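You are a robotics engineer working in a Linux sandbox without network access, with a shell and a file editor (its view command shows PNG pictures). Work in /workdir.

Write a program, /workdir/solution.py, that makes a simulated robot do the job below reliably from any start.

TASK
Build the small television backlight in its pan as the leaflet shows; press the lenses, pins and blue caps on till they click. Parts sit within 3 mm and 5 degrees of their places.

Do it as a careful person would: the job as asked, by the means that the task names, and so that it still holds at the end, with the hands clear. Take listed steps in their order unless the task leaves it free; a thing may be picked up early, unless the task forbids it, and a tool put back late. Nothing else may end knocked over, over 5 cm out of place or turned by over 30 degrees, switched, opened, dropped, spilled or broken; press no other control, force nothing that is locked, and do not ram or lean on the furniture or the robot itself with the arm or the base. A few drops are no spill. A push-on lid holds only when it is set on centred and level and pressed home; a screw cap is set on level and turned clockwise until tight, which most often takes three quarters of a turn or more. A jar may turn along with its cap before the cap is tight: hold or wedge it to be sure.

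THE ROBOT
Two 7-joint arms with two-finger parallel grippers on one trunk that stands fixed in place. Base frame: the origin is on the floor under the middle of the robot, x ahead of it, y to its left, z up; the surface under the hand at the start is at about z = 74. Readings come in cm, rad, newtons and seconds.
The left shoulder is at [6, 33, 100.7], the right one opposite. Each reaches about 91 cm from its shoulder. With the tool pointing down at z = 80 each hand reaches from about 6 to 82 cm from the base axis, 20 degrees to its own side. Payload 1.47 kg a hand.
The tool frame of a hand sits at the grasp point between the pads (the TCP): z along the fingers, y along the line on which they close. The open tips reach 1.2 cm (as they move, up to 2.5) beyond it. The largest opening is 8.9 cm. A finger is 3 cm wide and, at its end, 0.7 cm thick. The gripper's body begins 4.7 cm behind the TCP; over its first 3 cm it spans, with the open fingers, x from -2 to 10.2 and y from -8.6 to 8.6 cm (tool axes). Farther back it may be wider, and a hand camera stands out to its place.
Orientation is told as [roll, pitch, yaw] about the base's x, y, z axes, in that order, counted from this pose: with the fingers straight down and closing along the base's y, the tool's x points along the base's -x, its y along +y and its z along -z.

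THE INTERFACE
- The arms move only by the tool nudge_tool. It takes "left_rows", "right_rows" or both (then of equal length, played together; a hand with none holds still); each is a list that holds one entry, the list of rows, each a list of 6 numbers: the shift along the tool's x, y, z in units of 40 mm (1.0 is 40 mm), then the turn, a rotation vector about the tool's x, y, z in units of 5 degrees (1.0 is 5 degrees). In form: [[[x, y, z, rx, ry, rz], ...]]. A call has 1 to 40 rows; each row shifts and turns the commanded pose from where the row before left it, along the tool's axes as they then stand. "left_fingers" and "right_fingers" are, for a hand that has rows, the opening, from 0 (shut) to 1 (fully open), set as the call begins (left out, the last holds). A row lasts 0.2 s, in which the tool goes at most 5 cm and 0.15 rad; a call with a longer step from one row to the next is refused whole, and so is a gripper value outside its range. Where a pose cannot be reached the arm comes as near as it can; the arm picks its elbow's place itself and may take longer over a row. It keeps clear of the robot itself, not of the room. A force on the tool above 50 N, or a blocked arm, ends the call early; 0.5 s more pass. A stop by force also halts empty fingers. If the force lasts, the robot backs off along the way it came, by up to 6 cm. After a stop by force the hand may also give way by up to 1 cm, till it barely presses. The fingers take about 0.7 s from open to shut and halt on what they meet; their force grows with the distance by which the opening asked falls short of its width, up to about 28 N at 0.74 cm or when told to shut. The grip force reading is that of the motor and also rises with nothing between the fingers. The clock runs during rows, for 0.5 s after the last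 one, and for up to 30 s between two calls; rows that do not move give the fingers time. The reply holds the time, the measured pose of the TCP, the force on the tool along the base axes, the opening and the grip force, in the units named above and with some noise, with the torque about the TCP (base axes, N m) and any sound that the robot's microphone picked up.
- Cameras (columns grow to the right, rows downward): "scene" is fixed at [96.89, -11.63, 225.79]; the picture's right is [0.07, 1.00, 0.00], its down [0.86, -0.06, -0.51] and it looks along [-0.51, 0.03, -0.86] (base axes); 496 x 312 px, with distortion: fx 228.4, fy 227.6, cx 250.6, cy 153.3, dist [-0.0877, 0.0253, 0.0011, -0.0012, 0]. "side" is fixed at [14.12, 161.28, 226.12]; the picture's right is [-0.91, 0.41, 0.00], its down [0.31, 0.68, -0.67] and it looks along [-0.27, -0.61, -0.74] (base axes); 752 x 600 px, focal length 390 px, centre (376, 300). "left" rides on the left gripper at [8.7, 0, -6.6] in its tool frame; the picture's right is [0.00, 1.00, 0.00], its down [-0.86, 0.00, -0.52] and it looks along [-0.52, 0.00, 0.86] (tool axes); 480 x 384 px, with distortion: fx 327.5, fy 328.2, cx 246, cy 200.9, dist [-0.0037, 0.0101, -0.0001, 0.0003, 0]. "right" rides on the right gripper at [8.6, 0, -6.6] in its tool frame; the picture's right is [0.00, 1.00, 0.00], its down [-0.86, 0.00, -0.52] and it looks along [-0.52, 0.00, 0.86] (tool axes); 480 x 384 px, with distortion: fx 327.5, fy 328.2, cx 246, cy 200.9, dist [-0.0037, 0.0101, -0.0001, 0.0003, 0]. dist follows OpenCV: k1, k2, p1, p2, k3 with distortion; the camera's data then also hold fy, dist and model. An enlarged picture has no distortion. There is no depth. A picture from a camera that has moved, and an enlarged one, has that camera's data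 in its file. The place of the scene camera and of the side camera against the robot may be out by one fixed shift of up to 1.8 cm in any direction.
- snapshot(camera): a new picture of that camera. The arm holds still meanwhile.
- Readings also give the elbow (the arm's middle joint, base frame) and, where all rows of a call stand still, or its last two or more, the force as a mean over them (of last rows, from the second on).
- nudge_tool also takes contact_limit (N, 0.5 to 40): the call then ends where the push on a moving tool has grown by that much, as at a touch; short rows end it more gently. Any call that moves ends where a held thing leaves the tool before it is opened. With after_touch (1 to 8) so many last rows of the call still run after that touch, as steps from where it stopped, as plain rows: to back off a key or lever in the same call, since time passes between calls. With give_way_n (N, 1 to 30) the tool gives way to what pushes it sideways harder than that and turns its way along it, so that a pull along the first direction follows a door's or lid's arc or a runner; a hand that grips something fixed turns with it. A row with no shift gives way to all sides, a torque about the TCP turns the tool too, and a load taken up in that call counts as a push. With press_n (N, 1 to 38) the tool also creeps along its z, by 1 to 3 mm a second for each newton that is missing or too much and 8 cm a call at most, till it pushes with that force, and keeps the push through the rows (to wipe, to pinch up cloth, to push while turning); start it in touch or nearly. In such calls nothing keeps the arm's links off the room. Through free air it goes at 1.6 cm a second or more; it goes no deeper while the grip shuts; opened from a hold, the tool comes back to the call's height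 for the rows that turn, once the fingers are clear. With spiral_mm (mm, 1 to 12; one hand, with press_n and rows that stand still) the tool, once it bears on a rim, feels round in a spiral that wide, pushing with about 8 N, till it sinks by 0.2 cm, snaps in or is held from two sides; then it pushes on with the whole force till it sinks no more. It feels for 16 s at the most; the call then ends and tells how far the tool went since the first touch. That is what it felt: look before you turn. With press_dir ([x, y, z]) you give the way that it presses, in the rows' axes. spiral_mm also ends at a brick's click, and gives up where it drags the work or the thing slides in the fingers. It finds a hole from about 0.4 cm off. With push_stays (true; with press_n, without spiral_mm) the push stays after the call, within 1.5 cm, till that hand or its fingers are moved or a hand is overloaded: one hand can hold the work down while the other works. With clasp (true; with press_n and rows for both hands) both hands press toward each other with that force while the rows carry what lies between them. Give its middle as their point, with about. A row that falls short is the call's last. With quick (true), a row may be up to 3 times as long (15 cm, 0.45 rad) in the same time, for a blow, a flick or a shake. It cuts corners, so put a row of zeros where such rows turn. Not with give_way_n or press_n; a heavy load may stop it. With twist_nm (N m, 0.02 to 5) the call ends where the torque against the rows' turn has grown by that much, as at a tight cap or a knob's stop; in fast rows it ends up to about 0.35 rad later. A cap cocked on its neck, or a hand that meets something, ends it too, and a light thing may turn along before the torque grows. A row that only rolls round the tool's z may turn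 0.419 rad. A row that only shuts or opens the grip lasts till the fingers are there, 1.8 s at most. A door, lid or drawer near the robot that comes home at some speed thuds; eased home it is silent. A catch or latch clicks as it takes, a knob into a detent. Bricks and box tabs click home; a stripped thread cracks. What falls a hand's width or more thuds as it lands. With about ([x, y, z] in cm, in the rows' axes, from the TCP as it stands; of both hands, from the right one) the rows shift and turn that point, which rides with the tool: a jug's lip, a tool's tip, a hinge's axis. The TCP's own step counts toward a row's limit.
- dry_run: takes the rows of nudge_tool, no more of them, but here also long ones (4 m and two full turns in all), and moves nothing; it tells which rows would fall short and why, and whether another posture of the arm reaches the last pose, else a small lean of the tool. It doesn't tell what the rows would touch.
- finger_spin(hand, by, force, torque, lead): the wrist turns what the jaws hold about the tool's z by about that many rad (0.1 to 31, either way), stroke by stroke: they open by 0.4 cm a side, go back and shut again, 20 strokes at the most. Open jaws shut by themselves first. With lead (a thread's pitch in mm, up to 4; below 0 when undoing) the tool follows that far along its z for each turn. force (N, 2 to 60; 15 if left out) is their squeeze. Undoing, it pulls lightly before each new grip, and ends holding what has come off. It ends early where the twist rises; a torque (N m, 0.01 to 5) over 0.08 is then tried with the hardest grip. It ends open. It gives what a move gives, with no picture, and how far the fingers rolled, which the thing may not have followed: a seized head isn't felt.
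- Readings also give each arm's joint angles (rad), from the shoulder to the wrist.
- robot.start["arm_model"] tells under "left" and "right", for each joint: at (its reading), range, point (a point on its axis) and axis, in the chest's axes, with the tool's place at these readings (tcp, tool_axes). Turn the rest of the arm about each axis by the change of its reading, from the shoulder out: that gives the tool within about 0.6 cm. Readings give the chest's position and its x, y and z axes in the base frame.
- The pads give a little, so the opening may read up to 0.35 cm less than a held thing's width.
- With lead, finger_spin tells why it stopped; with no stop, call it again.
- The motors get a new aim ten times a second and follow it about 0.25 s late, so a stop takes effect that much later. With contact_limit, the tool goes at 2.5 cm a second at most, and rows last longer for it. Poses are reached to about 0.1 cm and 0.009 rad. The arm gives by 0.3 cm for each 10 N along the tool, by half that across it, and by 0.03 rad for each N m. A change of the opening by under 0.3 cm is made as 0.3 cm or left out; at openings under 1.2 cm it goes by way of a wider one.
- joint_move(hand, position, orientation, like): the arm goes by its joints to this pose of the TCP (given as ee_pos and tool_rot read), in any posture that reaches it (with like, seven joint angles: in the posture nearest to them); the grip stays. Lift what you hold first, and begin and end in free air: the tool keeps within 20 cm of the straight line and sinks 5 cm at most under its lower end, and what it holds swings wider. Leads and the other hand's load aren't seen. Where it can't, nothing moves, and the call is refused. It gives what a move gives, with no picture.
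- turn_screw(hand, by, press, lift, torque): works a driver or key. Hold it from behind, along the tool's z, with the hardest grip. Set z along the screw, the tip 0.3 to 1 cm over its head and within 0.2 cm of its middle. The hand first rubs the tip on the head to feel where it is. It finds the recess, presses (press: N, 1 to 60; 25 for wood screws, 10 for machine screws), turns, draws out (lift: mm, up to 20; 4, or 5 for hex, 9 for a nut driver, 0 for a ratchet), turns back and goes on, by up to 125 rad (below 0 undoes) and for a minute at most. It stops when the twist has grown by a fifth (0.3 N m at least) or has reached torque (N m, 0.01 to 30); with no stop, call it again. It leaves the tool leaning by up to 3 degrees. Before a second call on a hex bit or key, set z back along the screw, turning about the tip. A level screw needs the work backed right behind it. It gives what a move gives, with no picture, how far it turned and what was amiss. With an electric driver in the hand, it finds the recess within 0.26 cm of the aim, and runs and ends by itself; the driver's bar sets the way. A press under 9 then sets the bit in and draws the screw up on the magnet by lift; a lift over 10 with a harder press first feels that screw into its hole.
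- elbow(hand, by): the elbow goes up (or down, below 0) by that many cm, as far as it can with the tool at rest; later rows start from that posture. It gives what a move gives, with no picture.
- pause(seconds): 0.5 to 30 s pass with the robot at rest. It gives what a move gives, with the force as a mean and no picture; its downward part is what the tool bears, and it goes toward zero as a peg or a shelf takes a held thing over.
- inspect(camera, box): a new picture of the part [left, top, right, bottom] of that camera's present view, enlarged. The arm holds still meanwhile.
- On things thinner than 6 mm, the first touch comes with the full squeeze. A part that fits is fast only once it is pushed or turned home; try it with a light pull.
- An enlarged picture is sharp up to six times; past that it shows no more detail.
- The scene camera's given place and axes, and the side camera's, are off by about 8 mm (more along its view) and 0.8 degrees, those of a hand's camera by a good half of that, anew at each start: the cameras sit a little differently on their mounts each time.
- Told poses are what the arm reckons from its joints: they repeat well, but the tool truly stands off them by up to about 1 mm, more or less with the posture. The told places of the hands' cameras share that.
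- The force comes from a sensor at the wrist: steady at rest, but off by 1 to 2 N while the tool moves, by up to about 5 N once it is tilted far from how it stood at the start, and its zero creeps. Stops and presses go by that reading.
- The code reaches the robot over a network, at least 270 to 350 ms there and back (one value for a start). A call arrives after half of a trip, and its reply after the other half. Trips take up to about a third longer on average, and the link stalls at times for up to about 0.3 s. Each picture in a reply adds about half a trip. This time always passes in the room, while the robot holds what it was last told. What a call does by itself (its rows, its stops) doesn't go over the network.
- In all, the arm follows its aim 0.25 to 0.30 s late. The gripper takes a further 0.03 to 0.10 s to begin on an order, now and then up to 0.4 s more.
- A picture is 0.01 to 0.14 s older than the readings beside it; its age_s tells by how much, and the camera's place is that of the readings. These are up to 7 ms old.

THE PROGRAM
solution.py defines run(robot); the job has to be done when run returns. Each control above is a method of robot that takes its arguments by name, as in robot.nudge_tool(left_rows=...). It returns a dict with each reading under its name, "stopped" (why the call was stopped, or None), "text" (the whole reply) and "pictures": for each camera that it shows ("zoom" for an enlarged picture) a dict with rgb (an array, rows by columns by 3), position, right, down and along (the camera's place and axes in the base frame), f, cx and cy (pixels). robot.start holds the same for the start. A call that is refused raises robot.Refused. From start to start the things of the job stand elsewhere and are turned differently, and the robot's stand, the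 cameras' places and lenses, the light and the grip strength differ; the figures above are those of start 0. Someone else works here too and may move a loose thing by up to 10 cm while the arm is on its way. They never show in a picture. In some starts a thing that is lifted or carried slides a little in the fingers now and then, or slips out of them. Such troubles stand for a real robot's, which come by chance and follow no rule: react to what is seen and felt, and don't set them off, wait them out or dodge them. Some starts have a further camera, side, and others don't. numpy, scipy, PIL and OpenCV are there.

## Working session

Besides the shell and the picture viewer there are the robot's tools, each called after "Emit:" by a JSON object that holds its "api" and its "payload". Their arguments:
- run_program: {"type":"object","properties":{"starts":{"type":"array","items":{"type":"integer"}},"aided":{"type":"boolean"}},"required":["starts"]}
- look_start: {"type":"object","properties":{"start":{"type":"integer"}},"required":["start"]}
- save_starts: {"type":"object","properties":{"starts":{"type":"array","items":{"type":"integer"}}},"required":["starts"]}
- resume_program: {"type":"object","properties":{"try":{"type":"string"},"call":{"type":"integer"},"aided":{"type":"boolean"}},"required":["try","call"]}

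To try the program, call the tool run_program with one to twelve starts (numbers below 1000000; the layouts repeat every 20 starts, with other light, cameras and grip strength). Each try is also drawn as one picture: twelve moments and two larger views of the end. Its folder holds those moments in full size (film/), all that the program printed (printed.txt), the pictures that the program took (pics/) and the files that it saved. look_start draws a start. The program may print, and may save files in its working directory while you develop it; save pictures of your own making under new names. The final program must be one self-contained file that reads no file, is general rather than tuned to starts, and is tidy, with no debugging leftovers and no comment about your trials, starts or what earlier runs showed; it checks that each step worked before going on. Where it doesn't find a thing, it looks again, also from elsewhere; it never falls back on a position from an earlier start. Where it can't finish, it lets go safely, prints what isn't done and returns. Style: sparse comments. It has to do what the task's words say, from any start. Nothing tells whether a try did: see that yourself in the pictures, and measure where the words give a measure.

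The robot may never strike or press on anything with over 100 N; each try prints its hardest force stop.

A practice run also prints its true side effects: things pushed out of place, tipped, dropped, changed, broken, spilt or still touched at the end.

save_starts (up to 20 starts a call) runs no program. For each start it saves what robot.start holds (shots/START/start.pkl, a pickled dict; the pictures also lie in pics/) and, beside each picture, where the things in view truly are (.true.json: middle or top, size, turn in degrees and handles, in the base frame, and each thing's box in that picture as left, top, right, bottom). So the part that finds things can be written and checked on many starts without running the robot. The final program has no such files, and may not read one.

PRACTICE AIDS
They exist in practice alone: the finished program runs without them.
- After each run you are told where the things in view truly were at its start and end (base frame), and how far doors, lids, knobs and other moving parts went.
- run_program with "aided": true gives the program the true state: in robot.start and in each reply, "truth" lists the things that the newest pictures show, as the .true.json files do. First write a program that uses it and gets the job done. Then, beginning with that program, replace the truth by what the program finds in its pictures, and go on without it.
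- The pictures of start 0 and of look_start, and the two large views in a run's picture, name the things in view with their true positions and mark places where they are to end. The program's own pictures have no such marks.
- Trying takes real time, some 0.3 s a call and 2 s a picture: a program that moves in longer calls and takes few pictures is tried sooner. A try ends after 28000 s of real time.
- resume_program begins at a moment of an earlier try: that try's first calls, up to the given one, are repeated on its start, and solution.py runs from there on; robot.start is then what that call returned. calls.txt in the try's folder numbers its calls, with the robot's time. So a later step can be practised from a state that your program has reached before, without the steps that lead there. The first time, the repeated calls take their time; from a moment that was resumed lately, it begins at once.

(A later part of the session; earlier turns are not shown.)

```bash
cd /workdir; cat src/40_moves.py src/42_measure.py
```

```text
SWEEPS = [[(76, 30), (50, 30), (50, 6), (76, 6), (76, -12), (50, -12), (50, -34), (76, -34), (76, -56), (50, -56)],
          [(82, 42), (62, 42), (44, 42), (44, 18), (63, 18), (84, 18), (83, -3), (63, -3), (44, -3), (44, -24),
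           (63, -24), (84, -24), (84, -45), (63, -45), (44, -45), (55, -66), (76, -66)]]


class Crew:
    """The two arms over the bench: getting about and looking."""

    def __init__(self, robot):
        self.robot = robot
        self.arms = [Arm(robot, "left"), Arm(robot, "right")]
        self.bench = Bench(74.0)
        self.busy = None
        self.troubles = (Setback, robot.Refused, ValueError, IndexError, cv2.error)

    def nearest(self, point):
        return min(self.arms, key=lambda arm: norm(flat(point - arm.shoulder)))

    def rest_pose(self, arm):
        return Pose((55, 58 * arm.sign, self.bench.table + 21), aim(20 * arm.sign, 15))

    def park(self):
        arm, self.busy = self.busy, None
        if arm and not self.cross(arm, self.rest_pose(arm)):
            self.untangle(arm)

    def untangle(self, arm):
        """Brings the joints back to the middle of their range, by way of a pose with the upper arm upright."""
        rest = self.rest_pose(arm)
        self.cross(arm, rest.shifted(vec(-6, -3 * arm.sign, 1)), margin=4.0)
        arm.rise(max(0.0, self.bench.table + 18 - arm.goal.p[2]), 2.0)
        try:
            arm.unwind(rest)
        except self.robot.Refused:
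            print(f"the {arm.side} arm keeps its posture")

    def cross(self, arm, goal, width=None, margin=1.6):
        """Takes the hand and its load up, across and down, clear of everything; returns whether it got there."""
        heights = self.bench.heights(arm.load)
        wide = max(arm.width, width or 0)
        near, far = hand_points(round(wide, 1), round(wide, 1))
        gaps = []
        for pose in [arm.goal] + arm.path(arm.goal, goal, 2.0):
            gaps += [heights.gap(pose(near[::3]), True), heights.gap(pose(far), True)]
            if arm.load:
                gaps.append(heights.gap((pose @ arm.hold)(arm.load.kind.underside), True))
        lift = max(0.0, margin - min(gaps)) * UP
        start = arm.goal.shifted(lift)
        if wide > arm.width + 3 and gaps[0] < 4:
            arm.move(start.shifted(2 * UP), step=2.0)
        rise = arm.path(arm.goal, start, 1.5) + [start] if start.p[2] > arm.goal.p[2] + 0.2 else []
        arm.play(rise + arm.path(start, goal.shifted(lift), 3.0 if arm.load else 4.5), width=width)
        arm.check_load()
        if norm(flat(arm.at.p - goal.p)) > 1.5 or norm(rotvec_of(arm.at.R @ goal.R.T)) > 0.15:
            return False
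        if norm(arm.goal.p - goal.p) > 0.01:
            arm.move(goal, step=1.5)
            arm.check_load()
        return arm.is_at(goal)

    def travel(self, arm, goal, width=None):
        if self.busy is not arm:
            self.park()
        self.busy = arm
        if goal.p[2] < self.bench.table + 15 and (abs(arm.joints[2]) > 1.9 or abs(arm.joints[4]) > 2.4) and not arm.load:
            print("      untangle", arm.joints)  # DEV
            self.untangle(arm)
        if not self.cross(arm, goal, width):
            print("      fell short", arm.at.p - goal.p, arm.joints)  # DEV
            self.untangle(arm)
            if not self.cross(arm, goal, width, 2.5):
                arm.unreached.append(goal)
                raise Setback("the arm can't get there")

    def overview(self, places, distance=32):
        """A view from above of each place."""
        views = {arm: [] for arm in self.arms}
        for x, y in places:
            point = vec(x, y, self.bench.table)
            arm = self.nearest(point)
            tries = [arm.facing(point, az, tilt, distance) for az, tilt in ((0, 31), (arm.bearing(point), 38), (arm.bearing(point), 50))]
            pose = next((p for p, cost in zip(tries, arm.strain(*stack(tries))) if cost < 1.5), tries[-1])
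            if self.busy is not arm:
                self.park()
            self.busy = arm
            if not self.cross(arm, pose, OPEN) and norm(arm.at.p - pose.p) > 5:
                self.untangle(arm)
                self.cross(arm, pose, OPEN)
            views[arm].append(arm.picture())
        for arm, own in views.items():
            if own and not arm.calibrated:
                arm.calibrate(own)
        return [view for own in views.values() for view in own]

    def survey(self):
        for arm in self.arms:
            arm.unwind(Pose((44, 47 * arm.sign, self.bench.table + 24), aim(0, 25)))
        bench, views = self.bench, []
        for sweep in SWEEPS:
            views += self.overview(sweep)
            for kind in COUNTS:
                if kind is LENS:
                    bench.chart(views)
                bench.find(views, kind)
            if not any(bench.missing(kind) for kind in (PAN, STRIP, REFLECTOR, DIFFUSER, FRAME)):
                break
        bench.chart(views)

    def search(self, kind):
        """Looks for parts of this kind, first where one got lost and then all over the bench; returns whether any turned up."""
        bench, views, known = self.bench, [], len(self.bench.all(kind))
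        nearby, misled, about = [], 0, bench.last_seen.get(kind)
        if about is not None:
            misled = bench.failures(kind, about, 16.0)
            middle = vec(np.clip(about[0], 48, 80), about[1], 0)
            nearby = [[(middle + rot_z(az + 50 * misled) @ (5.5 * EX))[:2] for az in (120, 0, -120)]]
        for sweep in nearby + SWEEPS:
            close = len(sweep) == 3 and kind.round
            fresh = self.overview(sweep, 25 if close else 32)
            views += fresh
            bench.find(views, kind, True, about, 0.33 if sweep is SWEEPS[-1] else 0.5 + 0.035 * misled * close)
            print("   search", kind.name, [(t.pose.p.round(1), round(t.pose.score, 2)) for t in bench.all(kind)[known:]])  # DEV
            for thing in bench.all(kind)[known:]:
                thing.lost_at = about
            if len(bench.all(kind)) > known:
                bench.chart(fresh)
                return True
        return False
def has_hole(views, pose):
    """Whether the end of a cap that shows best is its open one, and which end that is (0 or 1)."""
    ends = [(view, end) for view in views for end in (0, 1)]
    view, end = max(ends, key=lambda e: (2 * e[1] - 1) * pose.axis @ unit(e[0].pose.p - pose.p))
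    inner, outer = [tint([view], pose(ring(0, 0, 1.19 * end, r)[:, :3]), vec(0.2, 0.4, 0.4)) for r in (0.17, 0.48)]
    return np.isfinite(inner + outer).any() and np.nanmedian(outer) - np.nanmean(inner) > 0.15, end


def remeasure(thing, heights, doubt=0.0):
    """The thing's pose in its close views, or None if it isn't where it was; doubt lets a poorer match pass."""
    kind, views, pose = thing.kind, thing.views, thing.pose
    if kind.round:
        return remeasure_round(views, kind, pose, heights, doubt)
    if kind is STRIP:
        return remeasure_strip(views, pose, heights)
    leeway = (0.5, 0.5, 0.1, 0.5, 0.5, 2) if thing.lost_at is None else (0.5, 0.5, 0.3, 3, 3, 2)
    found = fit(views, kind.shape, pose, leeway, (1.0, 0.4, 0.15, 0.1))
    print("      large", round(found.score, 2), found.p, angle(found.axis, UP))  # DEV
    found = levelled(views, kind, kind.shape, found, heights)
    return found if found.score > (0.68 if kind is not FRAME and thing.lost_at is None else 0.45) else None


def bearing_height(heights, kind, pose):
    """The height of what a round part rests on."""
    points = pose(exposed(kind, pose.R).solid[::9])
    levels = np.percentile(heights.at(points), (25, 50, 75), method="nearest")
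    return float(min(levels, key=lambda z: abs(z - points[:, 2].min())))


def remeasure_round(views, kind, pose, heights, doubt):
    middle = pose(exposed(kind, pose.R).middle)
    for view in views:
        view.hidden |= heights.shade(view, middle[2] + 0.45)
    shown = lambda view: np.mean(view.holds(view.project(pose(kind.solid[::9]))))
    views = [view for view in sorted(views[::-1], key=lambda v: -round(shown(v), 1)) if shown(view) > 0.4] or views
    views = [heights.without_edges(view) if kind is LENS else view for view in views]
    found = None
    for shift in np.vstack([np.zeros(3), ring(0, 0, 0, 0.7, n=6)[:, :3], ring(0, 0, 0, 1.5, n=8)[:, :3]]):
        if found is None or found.score < (0.62 if norm(shift) < 1 else 0.52):
            other = fit_round(views, kind, middle + shift, bearing_height(heights, kind, pose.shifted(shift)), pose)
            other.score -= unlikely(heights, other(kind.middle)) * (kind is LENS)
            found = other if found is None or other.score > found.score else found
    lean = min(RESTS[kind], key=lambda rest: abs(rest[0] - angle(found.axis, UP)))[0]
    rested = resting(kind, rot_z(heading(found.axis)) @ rot_y(lean), found(kind.middle), bearing_height(heights, kind, found))
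    rested = fit(views, exposed(kind, rested.R).shape, rested, (0.1, 0.1, 0.03, 0, 0, 5), (0.2, 0.1), 120)
    rested.score = likeness(views, kind, rested) - unlikely(heights, rested(kind.middle)) * (kind is LENS)
    print("      round", round(found.score, 2), round(angle(found.axis, UP)), round(rested.score, 2), found(kind.middle), rested(kind.middle))  # DEV
    found = rested if rested.score > found.score - 0.04 else found
    if found.score < (0.5 - 0.4 * doubt if kind is LENS else 0.48 - doubt):
        return None
    if kind is CAP:
        hole, end = has_hole(views, found)
        if hole == bool(end):
            return overturned(found, Pose(1.19 * UP, rot_x(180)))
    return found


def remeasure_strip(views, pose, heights):
    for view in views:
        view.hidden |= heights.shade(view, pose(STRIP.hull)[:, 2].max() + 0.2)
    pose = pose if pose.axis[2] > 0 else overturned(pose)
    starts = [pose] + [Pose(pose.p + dz * UP, aim_strip(pose) @ rot_x(roll)) for dz in (-0.6, 0, 0.6) for roll in (-25, 0, 25)]
    starts += [pose @ Pose(u * EX) for u in (-1.2, 1.2)]
    fits = [fit(views, STRIP_FRONT, start, (0.3, 0.3, 0.3, 7, 7, 2), (0.6, 0.3, 0.15, 0.08), 300) for start in starts]
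    found = max(fits, key=lambda f: f.score + 0.1 * lit(views, f))
    print("      strip", round(found.score, 2), lit(views, found), found.p, angle(found.axis, UP))  # DEV
    if shows_back(views, found):
        found = fit(views, STRIP_BACK, found, (0.1, 0.1, 0.2, 5, 2, 1), (0.3, 0.15, 0.08), 300)
        print("      back", round(found.score, 2), found.p, angle(found.axis, UP))  # DEV
        return grounded(overturned(levelled(views, STRIP, STRIP_BACK, found, heights, 0.14)), heights) if found.score > 0.5 else None
    found = levelled(views, STRIP, STRIP_FRONT, found, heights)
    return grounded(found, heights) if found.score > (0.72, 0.5, 0.35)[lit(views, found)] else None


def grounded(pose, heights):
    """A strip's pose, lowered a little so that it bears on what is under it."""
    points = pose(STRIP.outside)
    gaps = points[:, 2] - heights.at(points)
    gaps = np.sort(gaps[gaps > -0.35])
    if len(gaps) > 50 and gaps[4] < 0.45:
        print("      grounded", round(gaps[4], 2))  # DEV
        pose.p[2] -= max(gaps[4], min(0.0, points[:, 2].min() - heights.z.min()))
    return pose


def levelled(views, kind, shape, pose, heights, gap=0.0):
    """The pose lying level, this gap over what is under it, if that suits the views about as well."""
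    bases = set(gap + np.percentile(heights.at(pose(kind.underside)), (20, 60, 94), method="nearest"))
    fits = [fit(views, shape, lying(*pose.p[:2], z, pose.yaw), (0.2, 0.2, 0, 0, 0, 1), (0.5, 0.2, 0.08), 300)
            for z in bases if abs(z - pose.p[2]) < 0.7]
    best = max(fits, key=lambda f: f.score, default=pose)
    print("      level", round(best.score, 2), best.p)  # DEV
    if best.score > pose.score - 0.08:
        return best
    if angle(pose.axis, UP) < 4 and abs(best.p[2] - pose.p[2]) < 0.25:
        pose.p[2], pose.R = best.p[2], rot_z(pose.yaw)
    return pose


def aim_strip(pose):
    """The strip's axes without its roll about its length."""
    along = pose.R[:, 0]
    return rot_z(heading(along)) @ rot_y(angle(along, UP) - 90)


def landmarks(bench):
    """The edges by which the pan is placed, as far as it is built."""
    fitted = lambda kind: [t for t in bench.all(kind) if t.seat is not None]
    if fitted(FRAME):
        return Shape(moved(FRAME.shape.rows, fitted(FRAME)[0].seat))
    if fitted(DIFFUSER):
        return Shape(moved(DIFFUSER.shape.rows, fitted(DIFFUSER)[0].seat))
    if fitted(REFLECTOR):
        return Shape(loop(oblong(11.27, 7.27), RIM), *[ring(u, v, SOCKET, 0.21, -1, 16) for u, v in SOCKETS])
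    covered = [t.seat.p[0] for t in fitted(STRIP)]
    return Shape(RIM_EDGES, BED_EDGES[[all(abs(u - c) > 1.2 for c in covered) for u in BED_EDGES[:, 0]]])


def shroud(view, kind, pose):
    """Leaves out of the view what the part hides."""
    bars = [((-11.4, v - 0.8), (11.4, v + 0.8)) for v in (-6.6, 6.6)] + [((u - 0.8, -7.4), (u + 0.8, 7.4)) for u in (-10.6, 10.6)]
    plates = [((-11.1, -7.1), (11.1, 7.1)), ((-13.3, -1.2), (13.3, 1.2))]
    low, high = kind.hull.min(0), kind.hull.max(0)
    for a, b in {FRAME: bars, DIFFUSER: plates}.get(kind, [(low[:2], high[:2])]):
        points = pose(box_points(vec(*a, low[2]), vec(*b, high[2]), 1.0))
        ahead = points[(points - view.pose.p) @ view.pose.axis > 1.0]
        if len(ahead):
            view.cover(ahead)


def measure_hold(view, kind, hold):
    """How the part sits in the hand: as it was taken, unless another pose suits the view clearly better."""
    wide = {LENS: (0.3, 0.04, 0.05, 0, 0, 0), STRIP: (0.4, 0.15, 0.4, 4, 8, 3)}.get(kind, (0.3, 0.04, 0.3, 1, 10, 1) if kind.round else (0.4, 0.3, 0.3, 3, 3, 2))
    held = kind.shape
    if kind is STRIP:
        held = STRIP_FRONT if (view.tool @ hold).axis[2] > 0 else Shape(moved(STRIP_BACK.rows, OVERTURN))
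    elif kind in (LENS, CAP):
        held = Shape(held.edges((view.tool @ hold).inv()(view.pose.p)))
    loose = fit([view], held, hold, wide, (0.7, 0.35, 0.15, 0.07), axes=view.tool)
    level = Pose(view.tool.p)
    start = level.inv() @ view.tool @ hold
    firm = fit([view], held, start, (0.1, 0.1, 0, 0, 0, 0 if kind.round else 1), (0.3, 0.15, 0.07), axes=level)
    print("      hold firm %.2f" % firm.score, firm.p - start.p, round(wrap(firm.yaw - start.yaw), 2), "loose %.2f" % loose.score, view.tool.R @ (loose.p - hold.p), np.degrees(rotvec_of(loose.R @ hold.R.T)))  # DEV
    end_on = kind is CAP and abs(start.axis @ unit(view.pose.p - view.tool(hold.p))) > 0.98
    return loose if loose.score > firm.score + 0.09 + 0.2 * end_on else view.tool.inv() @ level @ firm


def measure_pan(views, bench, turning=1.0):
    leeway = (0.3, 0.3, 0.05, 0.1 * turning, 0.1 * turning, turning)
    return fit(views, landmarks(bench), bench.pan.pose, leeway, (0.9, 0.4, 0.2, 0.1))


def measure_seat(view, bench, kind, seat):
    """The seat as placed by what lies right at it."""
    if kind is LENS:
        strip = min((t.seat for t in bench.all(STRIP)), key=lambda s: norm(s.p - (bench.pan.pose.inv() @ seat).p))
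        marks = moved(STRIP.shape.rows, seat.inv() @ bench.pan.pose @ strip)
        marks = np.vstack([marks[np.abs(marks[:, 1]) < 3], ring(0, 0, 0.1, 0.245, 0, 30)])
    elif kind is PIN:
        marks = ring(0, 0, 0, 0.21, -1, 24)
    else:
        return seat
    found = fit([view], Shape(marks), seat, (0.08, 0.08, 0, 0, 0, 0), (0.25, 0.1))
    print("      seat %.2f" % found.score, found.p - seat.p)  # DEV
    return found if found.score > 0.4 else seat
```

```bash
cd /workdir; cat src/10_geometry.py src/20_view.py src/22_edges.py src/24_parts.py
```

```text
"""Builds the small television backlight: strips, lenses, reflector, pins, diffuser, frame, caps."""
import copy
import functools
import itertools

import cv2
import numpy as np
from scipy.spatial.transform import Rotation

UP = np.array([0.0, 0.0, 1.0])
EX, EY = np.array([1.0, 0.0, 0.0]), np.array([0.0, 1.0, 0.0])


def vec(*a):
    return np.array(a, float)


def unit(v):
    return v / (np.linalg.norm(v, axis=-1, keepdims=True) + 1e-12)


def norm(v):
    return float(np.linalg.norm(v))


def turn(rotvec):
    return cv2.Rodrigues(np.asarray(rotvec, float))[0]


def rotvec_of(rot):
    return Rotation.from_matrix(rot).as_rotvec()


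def rot_x(deg):
    return turn(EX * np.radians(deg))


def rot_y(deg):
    return turn(EY * np.radians(deg))


def rot_z(deg):
    return turn(UP * np.radians(deg))


def wrap(deg, period=360.0):
    return (deg + period / 2) % period - period / 2


def heading(v):
    return float(np.degrees(np.arctan2(v[1], v[0])))


def angle(a, b):
    return float(np.degrees(np.arccos(np.clip(unit(a) @ unit(b), -1, 1))))


def flat(v):
    return vec(v[0], v[1], 0.0)


def aim(az, tilt=0.0, roll=0.0):
    """Tool axes with the camera side facing azimuth az; a positive tilt raises that side."""
    return rot_z(az) @ np.diag([1.0, -1.0, -1.0]) @ rot_y(tilt) @ rot_x(roll)


def upright(axis):
    """The smallest rotation that takes z to axis."""
    k = np.cross(UP, axis)
    if norm(k) < 1e-6:
        return np.eye(3) if axis[2] > 0 else rot_x(180)
    return turn(unit(k) * np.radians(angle(UP, axis)))


class Pose:
    score = 1.0

    def __init__(self, p=(0, 0, 0), rot=None):
        self.p = np.array(p, float)
        self.R = np.eye(3) if rot is None else np.array(rot, float)

    def __call__(self, points):
        return np.asarray(points, float) @ self.R.T + self.p

    def __matmul__(self, other):
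        return Pose(self(other.p), self.R @ other.R)

    def inv(self):
        return Pose(-self.R.T @ self.p, self.R.T)

    def shifted(self, d):
        return Pose(self.p + d, self.R)

    def stepped(self, x):
        return Pose(self.p + x[:3], turn(x[3:6]) @ self.R)

    @property
    def yaw(self):
        return heading(self.R[:, 0])

    @property
    def axis(self):
        return self.R[:, 2]


def lying(x, y, z, yaw=0.0):
    return Pose((x, y, z), rot_z(yaw))


def box_points(low, high, step):
    """Points on the faces of a box."""
    axes = [np.linspace(a, b, max(2, int(np.ceil((b - a) / step)) + 1)) for a, b in zip(low, high)]
    grid = np.stack(np.meshgrid(*axes, indexing="ij"), -1).reshape(-1, 3)
    return grid[np.any(np.isclose(grid, low) | np.isclose(grid, high), axis=1)]
class View:
    """A picture with its camera; pose maps camera axes (right, down, along) to the base frame."""

    def __init__(self, pic, fix=None):
        self.rgb = np.ascontiguousarray(pic["rgb"][..., :3])
        self.f = vec(pic["f"], pic.get("fy") or pic["f"])
        self.c = vec(pic["cx"], pic["cy"]) - 0.5
        dist = pic.get("dist")
        self.dist = np.zeros(5) if dist is None else np.array(dist, float)
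        axes = np.array([pic["right"], pic["down"], pic["along"]], float).T
        self.told = Pose(pic["position"], Rotation.from_matrix(axes).as_matrix())
        self.pose = self.told if fix is None else self.told @ fix
        self.size = vec(self.rgb.shape[1], self.rgb.shape[0])
        self.hidden = np.zeros(self.rgb.shape[:2], np.uint8)
        self.blurs = {}

    def pixels(self, q):
        xy = q[..., :2] / np.maximum(q[..., 2:], 1e-3)
        if self.dist.any():
            k1, k2, p1, p2, _ = self.dist
            x, y = xy[..., 0], xy[..., 1]
            r2 = np.minimum(x * x + y * y, 2.0)
            radial = 1 + k1 * r2 + k2 * r2 * r2
            xy = np.stack([x * radial + 2 * p1 * x * y + p2 * (r2 + 2 * x * x),
                           y * radial + p1 * (r2 + 2 * y * y) + 2 * p2 * x * y], -1)
        return xy * self.f + self.c

    def project(self, points):
        return self.pixels((np.asarray(points, float) - self.pose.p) @ self.pose.R)

    def rays(self, uv):
        uv = np.asarray(uv, float)
        q = np.concatenate([(uv - self.c) / self.f, np.ones(uv.shape[:-1] + (1,))], -1)
        for _ in range(3 if self.dist.any() else 0):
            q[..., :2] += (uv - self.pixels(q)) / self.f
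        return unit(q @ self.pose.R.T)

    def at_height(self, uv, z):
        d = self.rays(uv)
        return self.pose.p + d * ((z - self.pose.p[2]) / np.minimum(d[..., 2:], -1e-3))

    def holds(self, uv, margin=0.0):
        inside = np.all((uv >= margin) & (uv <= self.size - 1 - margin), axis=-1)
        k = np.clip(np.round(uv), 0, self.size - 1).astype(int)
        return inside & (self.hidden[k[..., 1], k[..., 0]] == 0)

    def cover(self, points):
        """Leaves out what lies behind the hull of these points."""
        uv = np.round(np.clip(self.project(points), -9e3, 9e3)).astype(np.int32)
        cv2.fillConvexPoly(self.hidden, cv2.convexHull(uv), 1)

    def sample(self, uv, blur=0.0):
        blur = round(blur, 1)
        if blur not in self.blurs:
            image = self.rgb.astype(np.float32)
            self.blurs[blur] = cv2.GaussianBlur(image, (0, 0), blur) if blur else image
        uv = np.clip(uv, -5, 2000).astype(np.float32)
        grid = uv.reshape(len(uv), -1, 2)
        out = cv2.remap(self.blurs[blur], grid, None, cv2.INTER_LINEAR, borderMode=cv2.BORDER_REPLICATE)
        return out.reshape(uv.shape[:-1] + (3,))
# An edge sample is a row: point, tangent, side (1 where brighter on the left, seen from above;
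# -1 where darker; 0 where either) and the way it has to face to be seen.
def line(a, b, side=1, facing=(0, 0, 0), step=0.3):
    a, b = np.array(a, float), np.array(b, float)
    n = max(2, int(round(norm(b - a) / step)))
    points = a + (b - a) * ((np.arange(n) + 0.5) / n)[:, None]
    return np.hstack([points, np.tile(np.r_[unit(b - a), side, facing], (n, 1))])


def loop(corners, z, side=1, step=0.3):
    pairs = zip(corners, list(corners[1:]) + [corners[0]])
    return np.vstack([line((*a, z), (*b, z), side, step=step) for a, b in pairs])


def oblong(a, b, x=0.0, y=0.0):
    return [(x - a, y - b), (x + a, y - b), (x + a, y + b), (x - a, y + b)]


def ring(x, y, z, r, side=1, n=16):
    a = np.arange(n) * 2 * np.pi / n
    c, s, o = np.cos(a), np.sin(a), np.zeros(n)
    return np.c_[x + r * c, y + r * s, o + z, -s, c, o, o + side, o, o, o]


def moved(rows, pose):
    return np.c_[pose(rows[:, :3]), rows[:, 3:6] @ pose.R.T, rows[:, 6], rows[:, 7:] @ pose.R.T]


class Shape:
    def __init__(self, *parts):
        self.rows = np.vstack(parts)

    def edges(self, eye):
        return self.rows[np.sum((eye - self.rows[:, :3]) * self.rows[:, 7:], axis=1) >= 0]


class Trace:
    """The contrast across each edge sample of a shape as seen in one view."""

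    def __init__(self, view, rel, shape, reach):
        rows = shape.edges(rel.inv().p)
        q = rel(rows[:, :3])
        uv = view.pixels(q)
        keep = view.holds(uv, 2) & (q[:, 2] > 2)
        self.view, self.total = view, len(rows)
        self.rows, self.uv, q = rows[keep], uv[keep], q[keep]
        self.count = len(self.rows)
        if not self.count:
            return
        along = unit(view.pixels(q + 0.01 * self.rows[:, 3:6] @ rel.R.T) - self.uv)
        self.normal = np.c_[along[:, 1], -along[:, 0]]
        self.scale = view.f[0] / np.median(q[:, 2])
        self.step = max(0.5, reach * self.scale / 16)
        half = int(max(reach * self.scale, 2.0) / self.step) + 2
        self.offsets = np.arange(-half + 1, half) * self.step
        blur = max(0.7, 0.8 * self.step, view.f[0] / 1300)
        across = np.arange(-half, half + 1)[None, :, None] * self.step * self.normal[:, None]
        profile = sum(view.sample(self.uv[:, None] + across + k * blur * along[:, None], blur)
                      for k in (-1.5, 0, 1.5)) / 3
        slope = (profile[:, 2:] - profile[:, :-2]) * (1.25 * np.hypot(blur, 0.7) / self.step)
        side = self.rows[:, 6:7]
        self.contrast = np.where(side == 0, np.sqrt(np.mean(slope ** 2, axis=2)),
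                                 np.maximum(side * (slope @ vec(0.5, 0.35, 0.15)), 0))
        g = np.pad(self.contrast, ((0, 0), (1, 1)), constant_values=1e3)
        before, here, after = g[:, :-2], g[:, 1:-1], g[:, 2:]
        peak = (here > before) & (here >= after)
        bend = np.where(peak, before - 2 * here + after, -1.0)
        self.at = self.offsets + peak * self.step * 0.5 * (before - after) / bend
        self.strength = peak * here ** 2 / (here ** 2 + 12.0 ** 2) * (here / (here.max(1, keepdims=True) + 1e-6)) ** 0.3

    def shift(self, rel):
        return np.sum((self.view.pixels(rel(self.rows[:, :3])) - self.uv) * self.normal, axis=1)

    def nearest(self, shift, width):
        miss = self.at - shift[:, None]
        pull = self.strength * np.exp(-0.5 * (miss / width) ** 2)
        k = np.arange(self.count), pull.argmax(1)
        return miss[k], pull[k]

    def votes(self, shifts, width):
        near = np.exp(-0.5 * ((self.offsets[:, None] - self.offsets) / width) ** 2)
        field = (self.strength[:, :, None] * near).max(1)
        k = np.round((shifts - self.offsets[0]) / self.step).astype(int)
        inside = (k >= 0) & (k < len(self.offsets))
        return np.sum(inside * field[np.arange(self.count)[:, None], np.clip(k, 0, len(self.offsets) - 1)], axis=0)


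def align(scene, spread, reaches, tries=0):
    """Finds the x that lays the shapes of scene(x), a list of (view, shape-to-camera pose, shape), on their edges."""
    spread = np.array(spread, float)
    free = np.flatnonzero(spread)
    x = np.zeros(len(spread))
    rng = np.random.default_rng(0)
    for level, reach in enumerate(reaches):
        traces = [Trace(view, rel, shape, reach) for view, rel, shape in scene(x)]
        used = [k for k, t in enumerate(traces) if t.count]
        if not used:
            return x, traces
        nudged = [scene(x + 1e-3 * spread[j] * np.eye(len(x))[j]) for j in free]
        slopes = {k: np.stack([traces[k].shift(s[k][1]) for s in nudged], 1) / (1e-3 * spread[free]) for k in used}
        step, widths = np.zeros(len(free)), (0.5, 0.35, 0.25, 0.25)
        prior = 1 / spread[free] ** 2
        if tries and level < max(1, len(reaches) - 1):
            moves = np.vstack([slopes[k] / (0.6 * reach * traces[k].scale) for k in used])
            scatter = np.linalg.cholesky(np.linalg.inv(moves.T @ moves * len(free) / len(moves) + np.diag(prior)))
            best = step[:, None]
            for shrink in (1.0, 0.5, 0.25):
                trials = np.hstack([best, np.repeat(best, tries // best.shape[1], 1)])
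                trials[:, best.shape[1]:] += shrink * scatter @ rng.normal(size=trials[:, best.shape[1]:].shape)
                votes = sum(traces[k].votes(slopes[k] @ trials, max(1.0, (0.07 + 0.1 * shrink) * reach * traces[k].scale))
                            for k in used)
                best = trials[:, np.argsort(-votes * np.exp(-0.01 * prior @ (x[free, None] + trials) ** 2))[:6]]
            step, widths = best[:, 0], (0.2, 0.15, 0.12)
        for width in widths:
            info = np.diag(prior)
            pull = -info @ (x[free] + step)
            for k in used:
                t, slope = traces[k], slopes[k]
                miss, weight = t.nearest(slope @ step, max(0.8, width * reach * t.scale))
                weight = weight / max(0.7, 0.02 * t.scale, 0.1 * reach * t.scale) ** 2
                info += slope.T @ (slope * weight[:, None])
                pull += slope.T @ (weight * miss)
            step = step + np.linalg.solve(info, pull)
        x[free] += step
    return x, [Trace(view, rel, shape, 0.12) for view, rel, shape in scene(x)]


def support(traces):
    """The share of the edge samples in view that lie on an edge: of all, and of those that run the worst three of six ways."""
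    seen = [t for t in traces if t.count]
    if not seen:
        return 0.0, 0.0
    hits = np.concatenate([t.nearest(np.zeros(t.count), max(0.9, 0.035 * t.scale))[1] for t in seen])
    ways = np.floor(np.concatenate([np.arctan2(t.normal[:, 1], t.normal[:, 0]) for t in seen]) * 6 / np.pi).astype(int) % 6
    shares = (np.bincount(ways, hits, 6) + 0.5) / (np.bincount(ways, minlength=6) + 2)
    return float(hits.mean()), float(np.sort(shares)[:3].mean())


def fit(views, shape, pose, spread, reaches=(0.5, 0.2, 0.1), tries=600, axes=Pose()):
    """The pose, told in these axes, near the given one that suits the views; spread is its leeway in cm and degrees."""
    spread = np.r_[spread[:3], np.radians(spread[3:])]
    eyes = [v.pose.inv() @ axes for v in views]
    x, traces = align(lambda x: [(v, e @ pose.stepped(x), shape) for v, e in zip(views, eyes)], spread, reaches, tries)
    found = pose.stepped(x)
    found.score, found.all_round = support(traces)
    found.seen = max([t.count / max(t.total, 1) for t in traces], default=0.0)
    return found


class Revolved:
    """A round part; its profile lists (radius, height) from the bottom up. Of a plain one only the outline counts."""

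    def __init__(self, profile, plain):
        self.r, self.z = np.array(profile, float).T
        self.steps = np.arange(-2.19 if plain else 0.03, 2.2, 0.06)
        self.rows = np.vstack([ring(0, 0, z, r, 0, max(10, int(56 * r))) for r, z in profile])

    def inside(self, points):
        z = points[..., 2]
        limit = np.interp(z, self.z + 1e-4 * np.arange(len(self.z)), self.r) - 0.012
        return (np.hypot(points[..., 0], points[..., 1]) < limit) & (z > self.z[0] + 0.01) & (z < self.z[-1] - 0.01)

    def edges(self, eye):
        rows = [self.rows]
        for r0, r1, z0, z1 in zip(self.r, self.r[1:], self.z, self.z[1:]):
            if z1 - z0 < 0.14:
                continue
            c = (r0 + (r1 - r0) / (z1 - z0) * (eye[2] - z0)) / (np.hypot(eye[0], eye[1]) + 1e-6)
            for a in np.arctan2(eye[1], eye[0]) + np.arccos(c) * vec(-1, 1) if abs(c) < 1 else ():
                out = vec(np.cos(a), np.sin(a), 0)
                rows.append(line(r0 * out + z0 * UP, r1 * out + z1 * UP, 0, step=0.1))
        rows = np.vstack(rows)
        ahead = rows[:, None, :3] + unit(eye - rows[:, :3])[:, None] * self.steps[:, None]
        return rows[~self.inside(ahead).any(1)]


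class Clear(Revolved):
    """A round part that shows rings (radius, height, side) through itself: some from above, others from below."""

    def __init__(self, profile, above, below):
        super().__init__(profile, True)
        self.above, self.below = [np.vstack([ring(0, 0, z, r, side, 32) for r, z, side in rings]) for rings in (above, below)]

    def edges(self, eye):
        rise = unit(eye)[2]
        return np.vstack([super().edges(eye)] + [rings for rings, way in ((self.above, 1), (self.below, -1)) if way * rise > 0.4])
FLOOR, BED, SOCKET, RIM, POST_TOP = 0.3, 0.55, 0.8, 2.7, 4.7
BEDS = (-6.4, 0.0, 6.4)
LEDS = [(u, v) for u in BEDS for v in (-2.7, 2.7)]
PEGS = [(u, v) for u in BEDS for v in (-4.5, 4.5)]
SOCKETS = [(-3.2, 0.0), (3.2, 0.0)]
POSTS = [(u, v) for u in (-10.6, 10.6) for v in (-6.6, 6.6)]
STANDS = [(u, v) for u in (-10.0, -6.0, -2.0) for v in (-2.5, 2.5)]


def slab(a, b, z, x=0.0, y=0.0):
    """Points that cover a level oblong."""
    u, v = np.meshgrid(np.linspace(-a, a, int(a / 0.035) + 2), np.linspace(-b, b, int(b / 0.035) + 2))
    return np.c_[u.ravel() + x, v.ravel() + y, np.zeros(u.size) + z]


@functools.lru_cache(None)
def disc(r, z, x=0.0, y=0.0):
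    points = slab(r, r, z)
    return points[np.hypot(points[:, 0], points[:, 1]) <= r] + (x, y, 0)


def border(a, b, width, z):
    points = slab(a, b, z)
    return points[(np.abs(points[:, 0]) >= a - width) | (np.abs(points[:, 1]) >= b - width)]


def spun(profile):
    heights = np.arange(profile[0][1], profile[-1][1] + 0.01, 0.06)
    radii = np.interp(heights, [z + 1e-4 * k for k, (_, z) in enumerate(profile)], [r for r, _ in profile])
    return np.vstack([disc(r + 0.02, z) for r, z in zip(radii, heights)])


def walls(corners, low, high):
    """The outline that upright walls show; what they bound lies to the left of the way round the corners."""
    rows = []
    for a, b in zip(corners, corners[1:] + corners[:1]):
        out = unit(np.cross(vec(*b, 0) - vec(*a, 0), UP))
        rows += [line((*a, high), (*b, high), 0, -out), line((*a, low), (*b, low), 0, out)]
    return np.vstack(rows)


class Kind:
    """A kind of thing: its edges, points that cover it, and the height at which it is searched for."""

    def __init__(self, name, shape, solid, level=0.0, period=180):
        self.name, self.shape, self.solid, self.level, self.period = name, shape, np.vstack(solid), level, period
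        self.hull = box_points(self.solid.min(0) * vec(1, 1, 0) + min(0, self.solid[:, 2].min()) * UP, self.solid.max(0), 99)
        self.middle = self.hull.mean(0)
        self.round = isinstance(shape, Revolved)
        rows = shape.rows[:, :3]
        rows = rows if self.round else np.vstack([rows, self.solid[::max(7, len(self.solid) // 300)]])
        self.underside = rows if self.round else rows * vec(1, 1, 0)
        self.outside = np.vstack([rows, self.underside])


def round_kind(name, profile, plain=False):
    return Kind(name, Revolved(profile, plain), [spun(profile)], profile[-1][1] / 2)


def reflector_solid():
    points = slab(9.87, 5.87, 0)
    inside = np.minimum(9.87 - np.abs(points[:, 0]), 5.87 - np.abs(points[:, 1]))
    points[:, 2] = np.clip(2.0 - 2.05 * inside, 0.1, 1.78)
    return points


def diffuser_outline():
    half = [(-10.3, -7.12), (10.3, -7.12), (10.3, -6.3), (11.12, -6.3), (11.12, -1.22), (13.32, -1.22),
            (13.32, 1.22), (11.12, 1.22), (11.12, 6.3), (10.3, 6.3)]
    return half + [(-x, -y) for x, y in half]


RIM_EDGES = np.vstack([loop(oblong(11.27, 7.27), RIM - 0.01), loop(oblong(10.01, 6.01), RIM - 0.01, -1)])
BED_EDGES = np.vstack([loop(oblong(0.51, 5.0, u), BED - 0.01) for u in BEDS]
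                      + [ring(u, v, SOCKET, 0.21, -1, 8) for u, v in SOCKETS])
PAN = Kind("pan", Shape(RIM_EDGES, BED_EDGES),
           [slab(10, 6, FLOOR), border(11.3, 7.3, 1.3, RIM)] + [slab(0.5, 5.0, BED, u) for u in BEDS]
           + [disc(0.6, SOCKET, *p) for p in SOCKETS] + [disc(0.18, 1.1, *p) for p in PEGS]
           + [disc(0.27, POST_TOP, *p) for p in POSTS], RIM)
STRIP = Kind("strip", Shape(loop(oblong(5.096, 0.896), 0.16, step=0.25),
                            *[ring(u, 0, 0.16, 0.23, -1, 8) for u in (-4.5, 4.5)],
                            *[ring(u, 0, 0.17, 0.21, 0, 8) for u in (-1.2, 1.2)],
                            *[ring(u, 0, 0.2, 0.245, 0, 8) for u in (-2.7, 2.7)]),
             [slab(5.1, 0.9, 0.16), disc(0.25, 0.3, -2.7), disc(0.25, 0.3, 2.7)], 0.8)
REFLECTOR = Kind("reflector", Shape(loop(oblong(9.87, 5.87), 1.77),
                                    *[ring(u, v, 0.11, 1.01, 0, 20) for u, v in LEDS],
                                    *[ring(u, v, 0.11, 0.35, -1, 8) for u, v in PEGS],
                                    *[ring(u, v, 0.11, 0.31, -1, 8) for u, v in SOCKETS]),
                 [reflector_solid()], 1.77)
DIFFUSER = Kind("diffuser", Shape(loop(diffuser_outline(), 0.15, step=0.25)),
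                [slab(11.1, 6.3, 0.2), slab(10.3, 7.1, 0.2), slab(13.3, 1.2, 0.2)], 0.15)
BLOCK = Kind("block under the diffuser", DIFFUSER.shape, [slab(9.5, 5.5, 0.0)])
FRAME = Kind("frame", Shape(walls(oblong(11.4, 7.4), 0.01, 0.88), walls(oblong(9.8, 5.8)[::-1], 0.01, 0.88),
                            *[ring(u, v, 0.88, 0.3, -1, 10) for u, v in POSTS]), [border(11.4, 7.4, 1.6, 0.9)], 0.87)
BOARD = Kind("peg board", Shape(loop(oblong(12.46, 4.97), 0.78), *[ring(2.0, v, 1.1, 0.65, -1, 12) for v in (-2.5, 2.5)],
                                *[ring(u, v, 0.96, 0.2, -1, 5) for u in (6.0, 10.0) for v in (-2.5, 2.5)]),
             [slab(12.5, 5, 0.8)] + [disc(0.65, 1.4, *p) for p in STANDS + [(2.0, -2.5), (2.0, 2.5)]]
             + [disc(0.2, 1.5, u, v) for u in (6.0, 10.0) for v in (-2.5, 2.5)], 0.8, 360)
REST = Kind("strip rest", Shape(loop(oblong(7.96, 4.96), 0.72), *[loop(oblong(7.46, 0.36, 0, v), 1.52) for v in (-4.0, 4.0)]),
            [slab(8, 5, 0.8)] + [slab(7.5, 0.37, 1.6, 0, v) for v in (-4.0, 4.0)], 0.8)
CORNERS = [(u, v) for u in (-1, 1) for v in (-1, 1)]
CREASES = {PAN: [loop(oblong(10, 6), FLOOR), loop(oblong(11.27, 7.27), 0)]
           + [ring(u, v, z, 0.58) for u, v in SOCKETS for z in (FLOOR, SOCKET)]
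           + [ring(u, v, z, 0.24, n=6) for u, v in POSTS for z in np.arange(RIM, POST_TOP + 0.1, 0.25)]
           + [line((10 * u, 6 * v, FLOOR), (10 * u, 6 * v, RIM)) for u, v in CORNERS],
           REFLECTOR: [loop(oblong(8.94, 4.94), 0.1), loop(oblong(9.05, 5.05), 0.0)]
           + [line((8.94 * u, 4.94 * v, 0.1), (9.87 * u, 5.87 * v, 1.78)) for u, v in CORNERS]}
LENS_PROFILE = [(0.88, 0.0), (0.88, 0.6), (0.72, 0.79)]
LENS = Kind("lens", Clear(LENS_PROFILE, [(0.88, 0.6, 0), (0.88, 0.0, 0), (0.38, 0.03, 1), (0.29, 0.23, 1)],
                          [(0.88, 0.6, 0), (0.88, 0.0, 0), (0.48, 0.85, 1), (0.32, 0.1, 1)]), [spun(LENS_PROFILE)], 0.4)
CAP = round_kind("cap", [(0.65, 0.0), (0.65, 1.08), (0.54, 1.19)], plain=True)
PIN_PROFILE = [(0.096, -0.48), (0.2, -0.33), (0.2, 0.0), (0.7, 0.0), (0.7, 0.13), (0.42, 0.13), (0.42, 1.07),
               (0.39, 1.07), (0.07, 1.72)]
PIN, PIN_HEAD, PIN_FOOT = [round_kind("pin", part) for part in (PIN_PROFILE, PIN_PROFILE[3:], PIN_PROFILE[:5])]
STRIP_FRONT = Shape(STRIP.shape.rows * vec(1, 1, 1, 1, 1, 1, 0, 1, 1, 1))
STRIP_BACK = Shape(STRIP_FRONT.rows[:-32])
OVERTURN = Pose(0.16 * UP, rot_x(180))


def exposed(kind, rot):
    """What shows of a part: an upright pin hangs in a gap by its flange."""
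    if kind is PIN and abs(rot[2, 2]) > 0.97:
        return PIN_HEAD if rot[2, 2] > 0 else PIN_FOOT
    return kind
```

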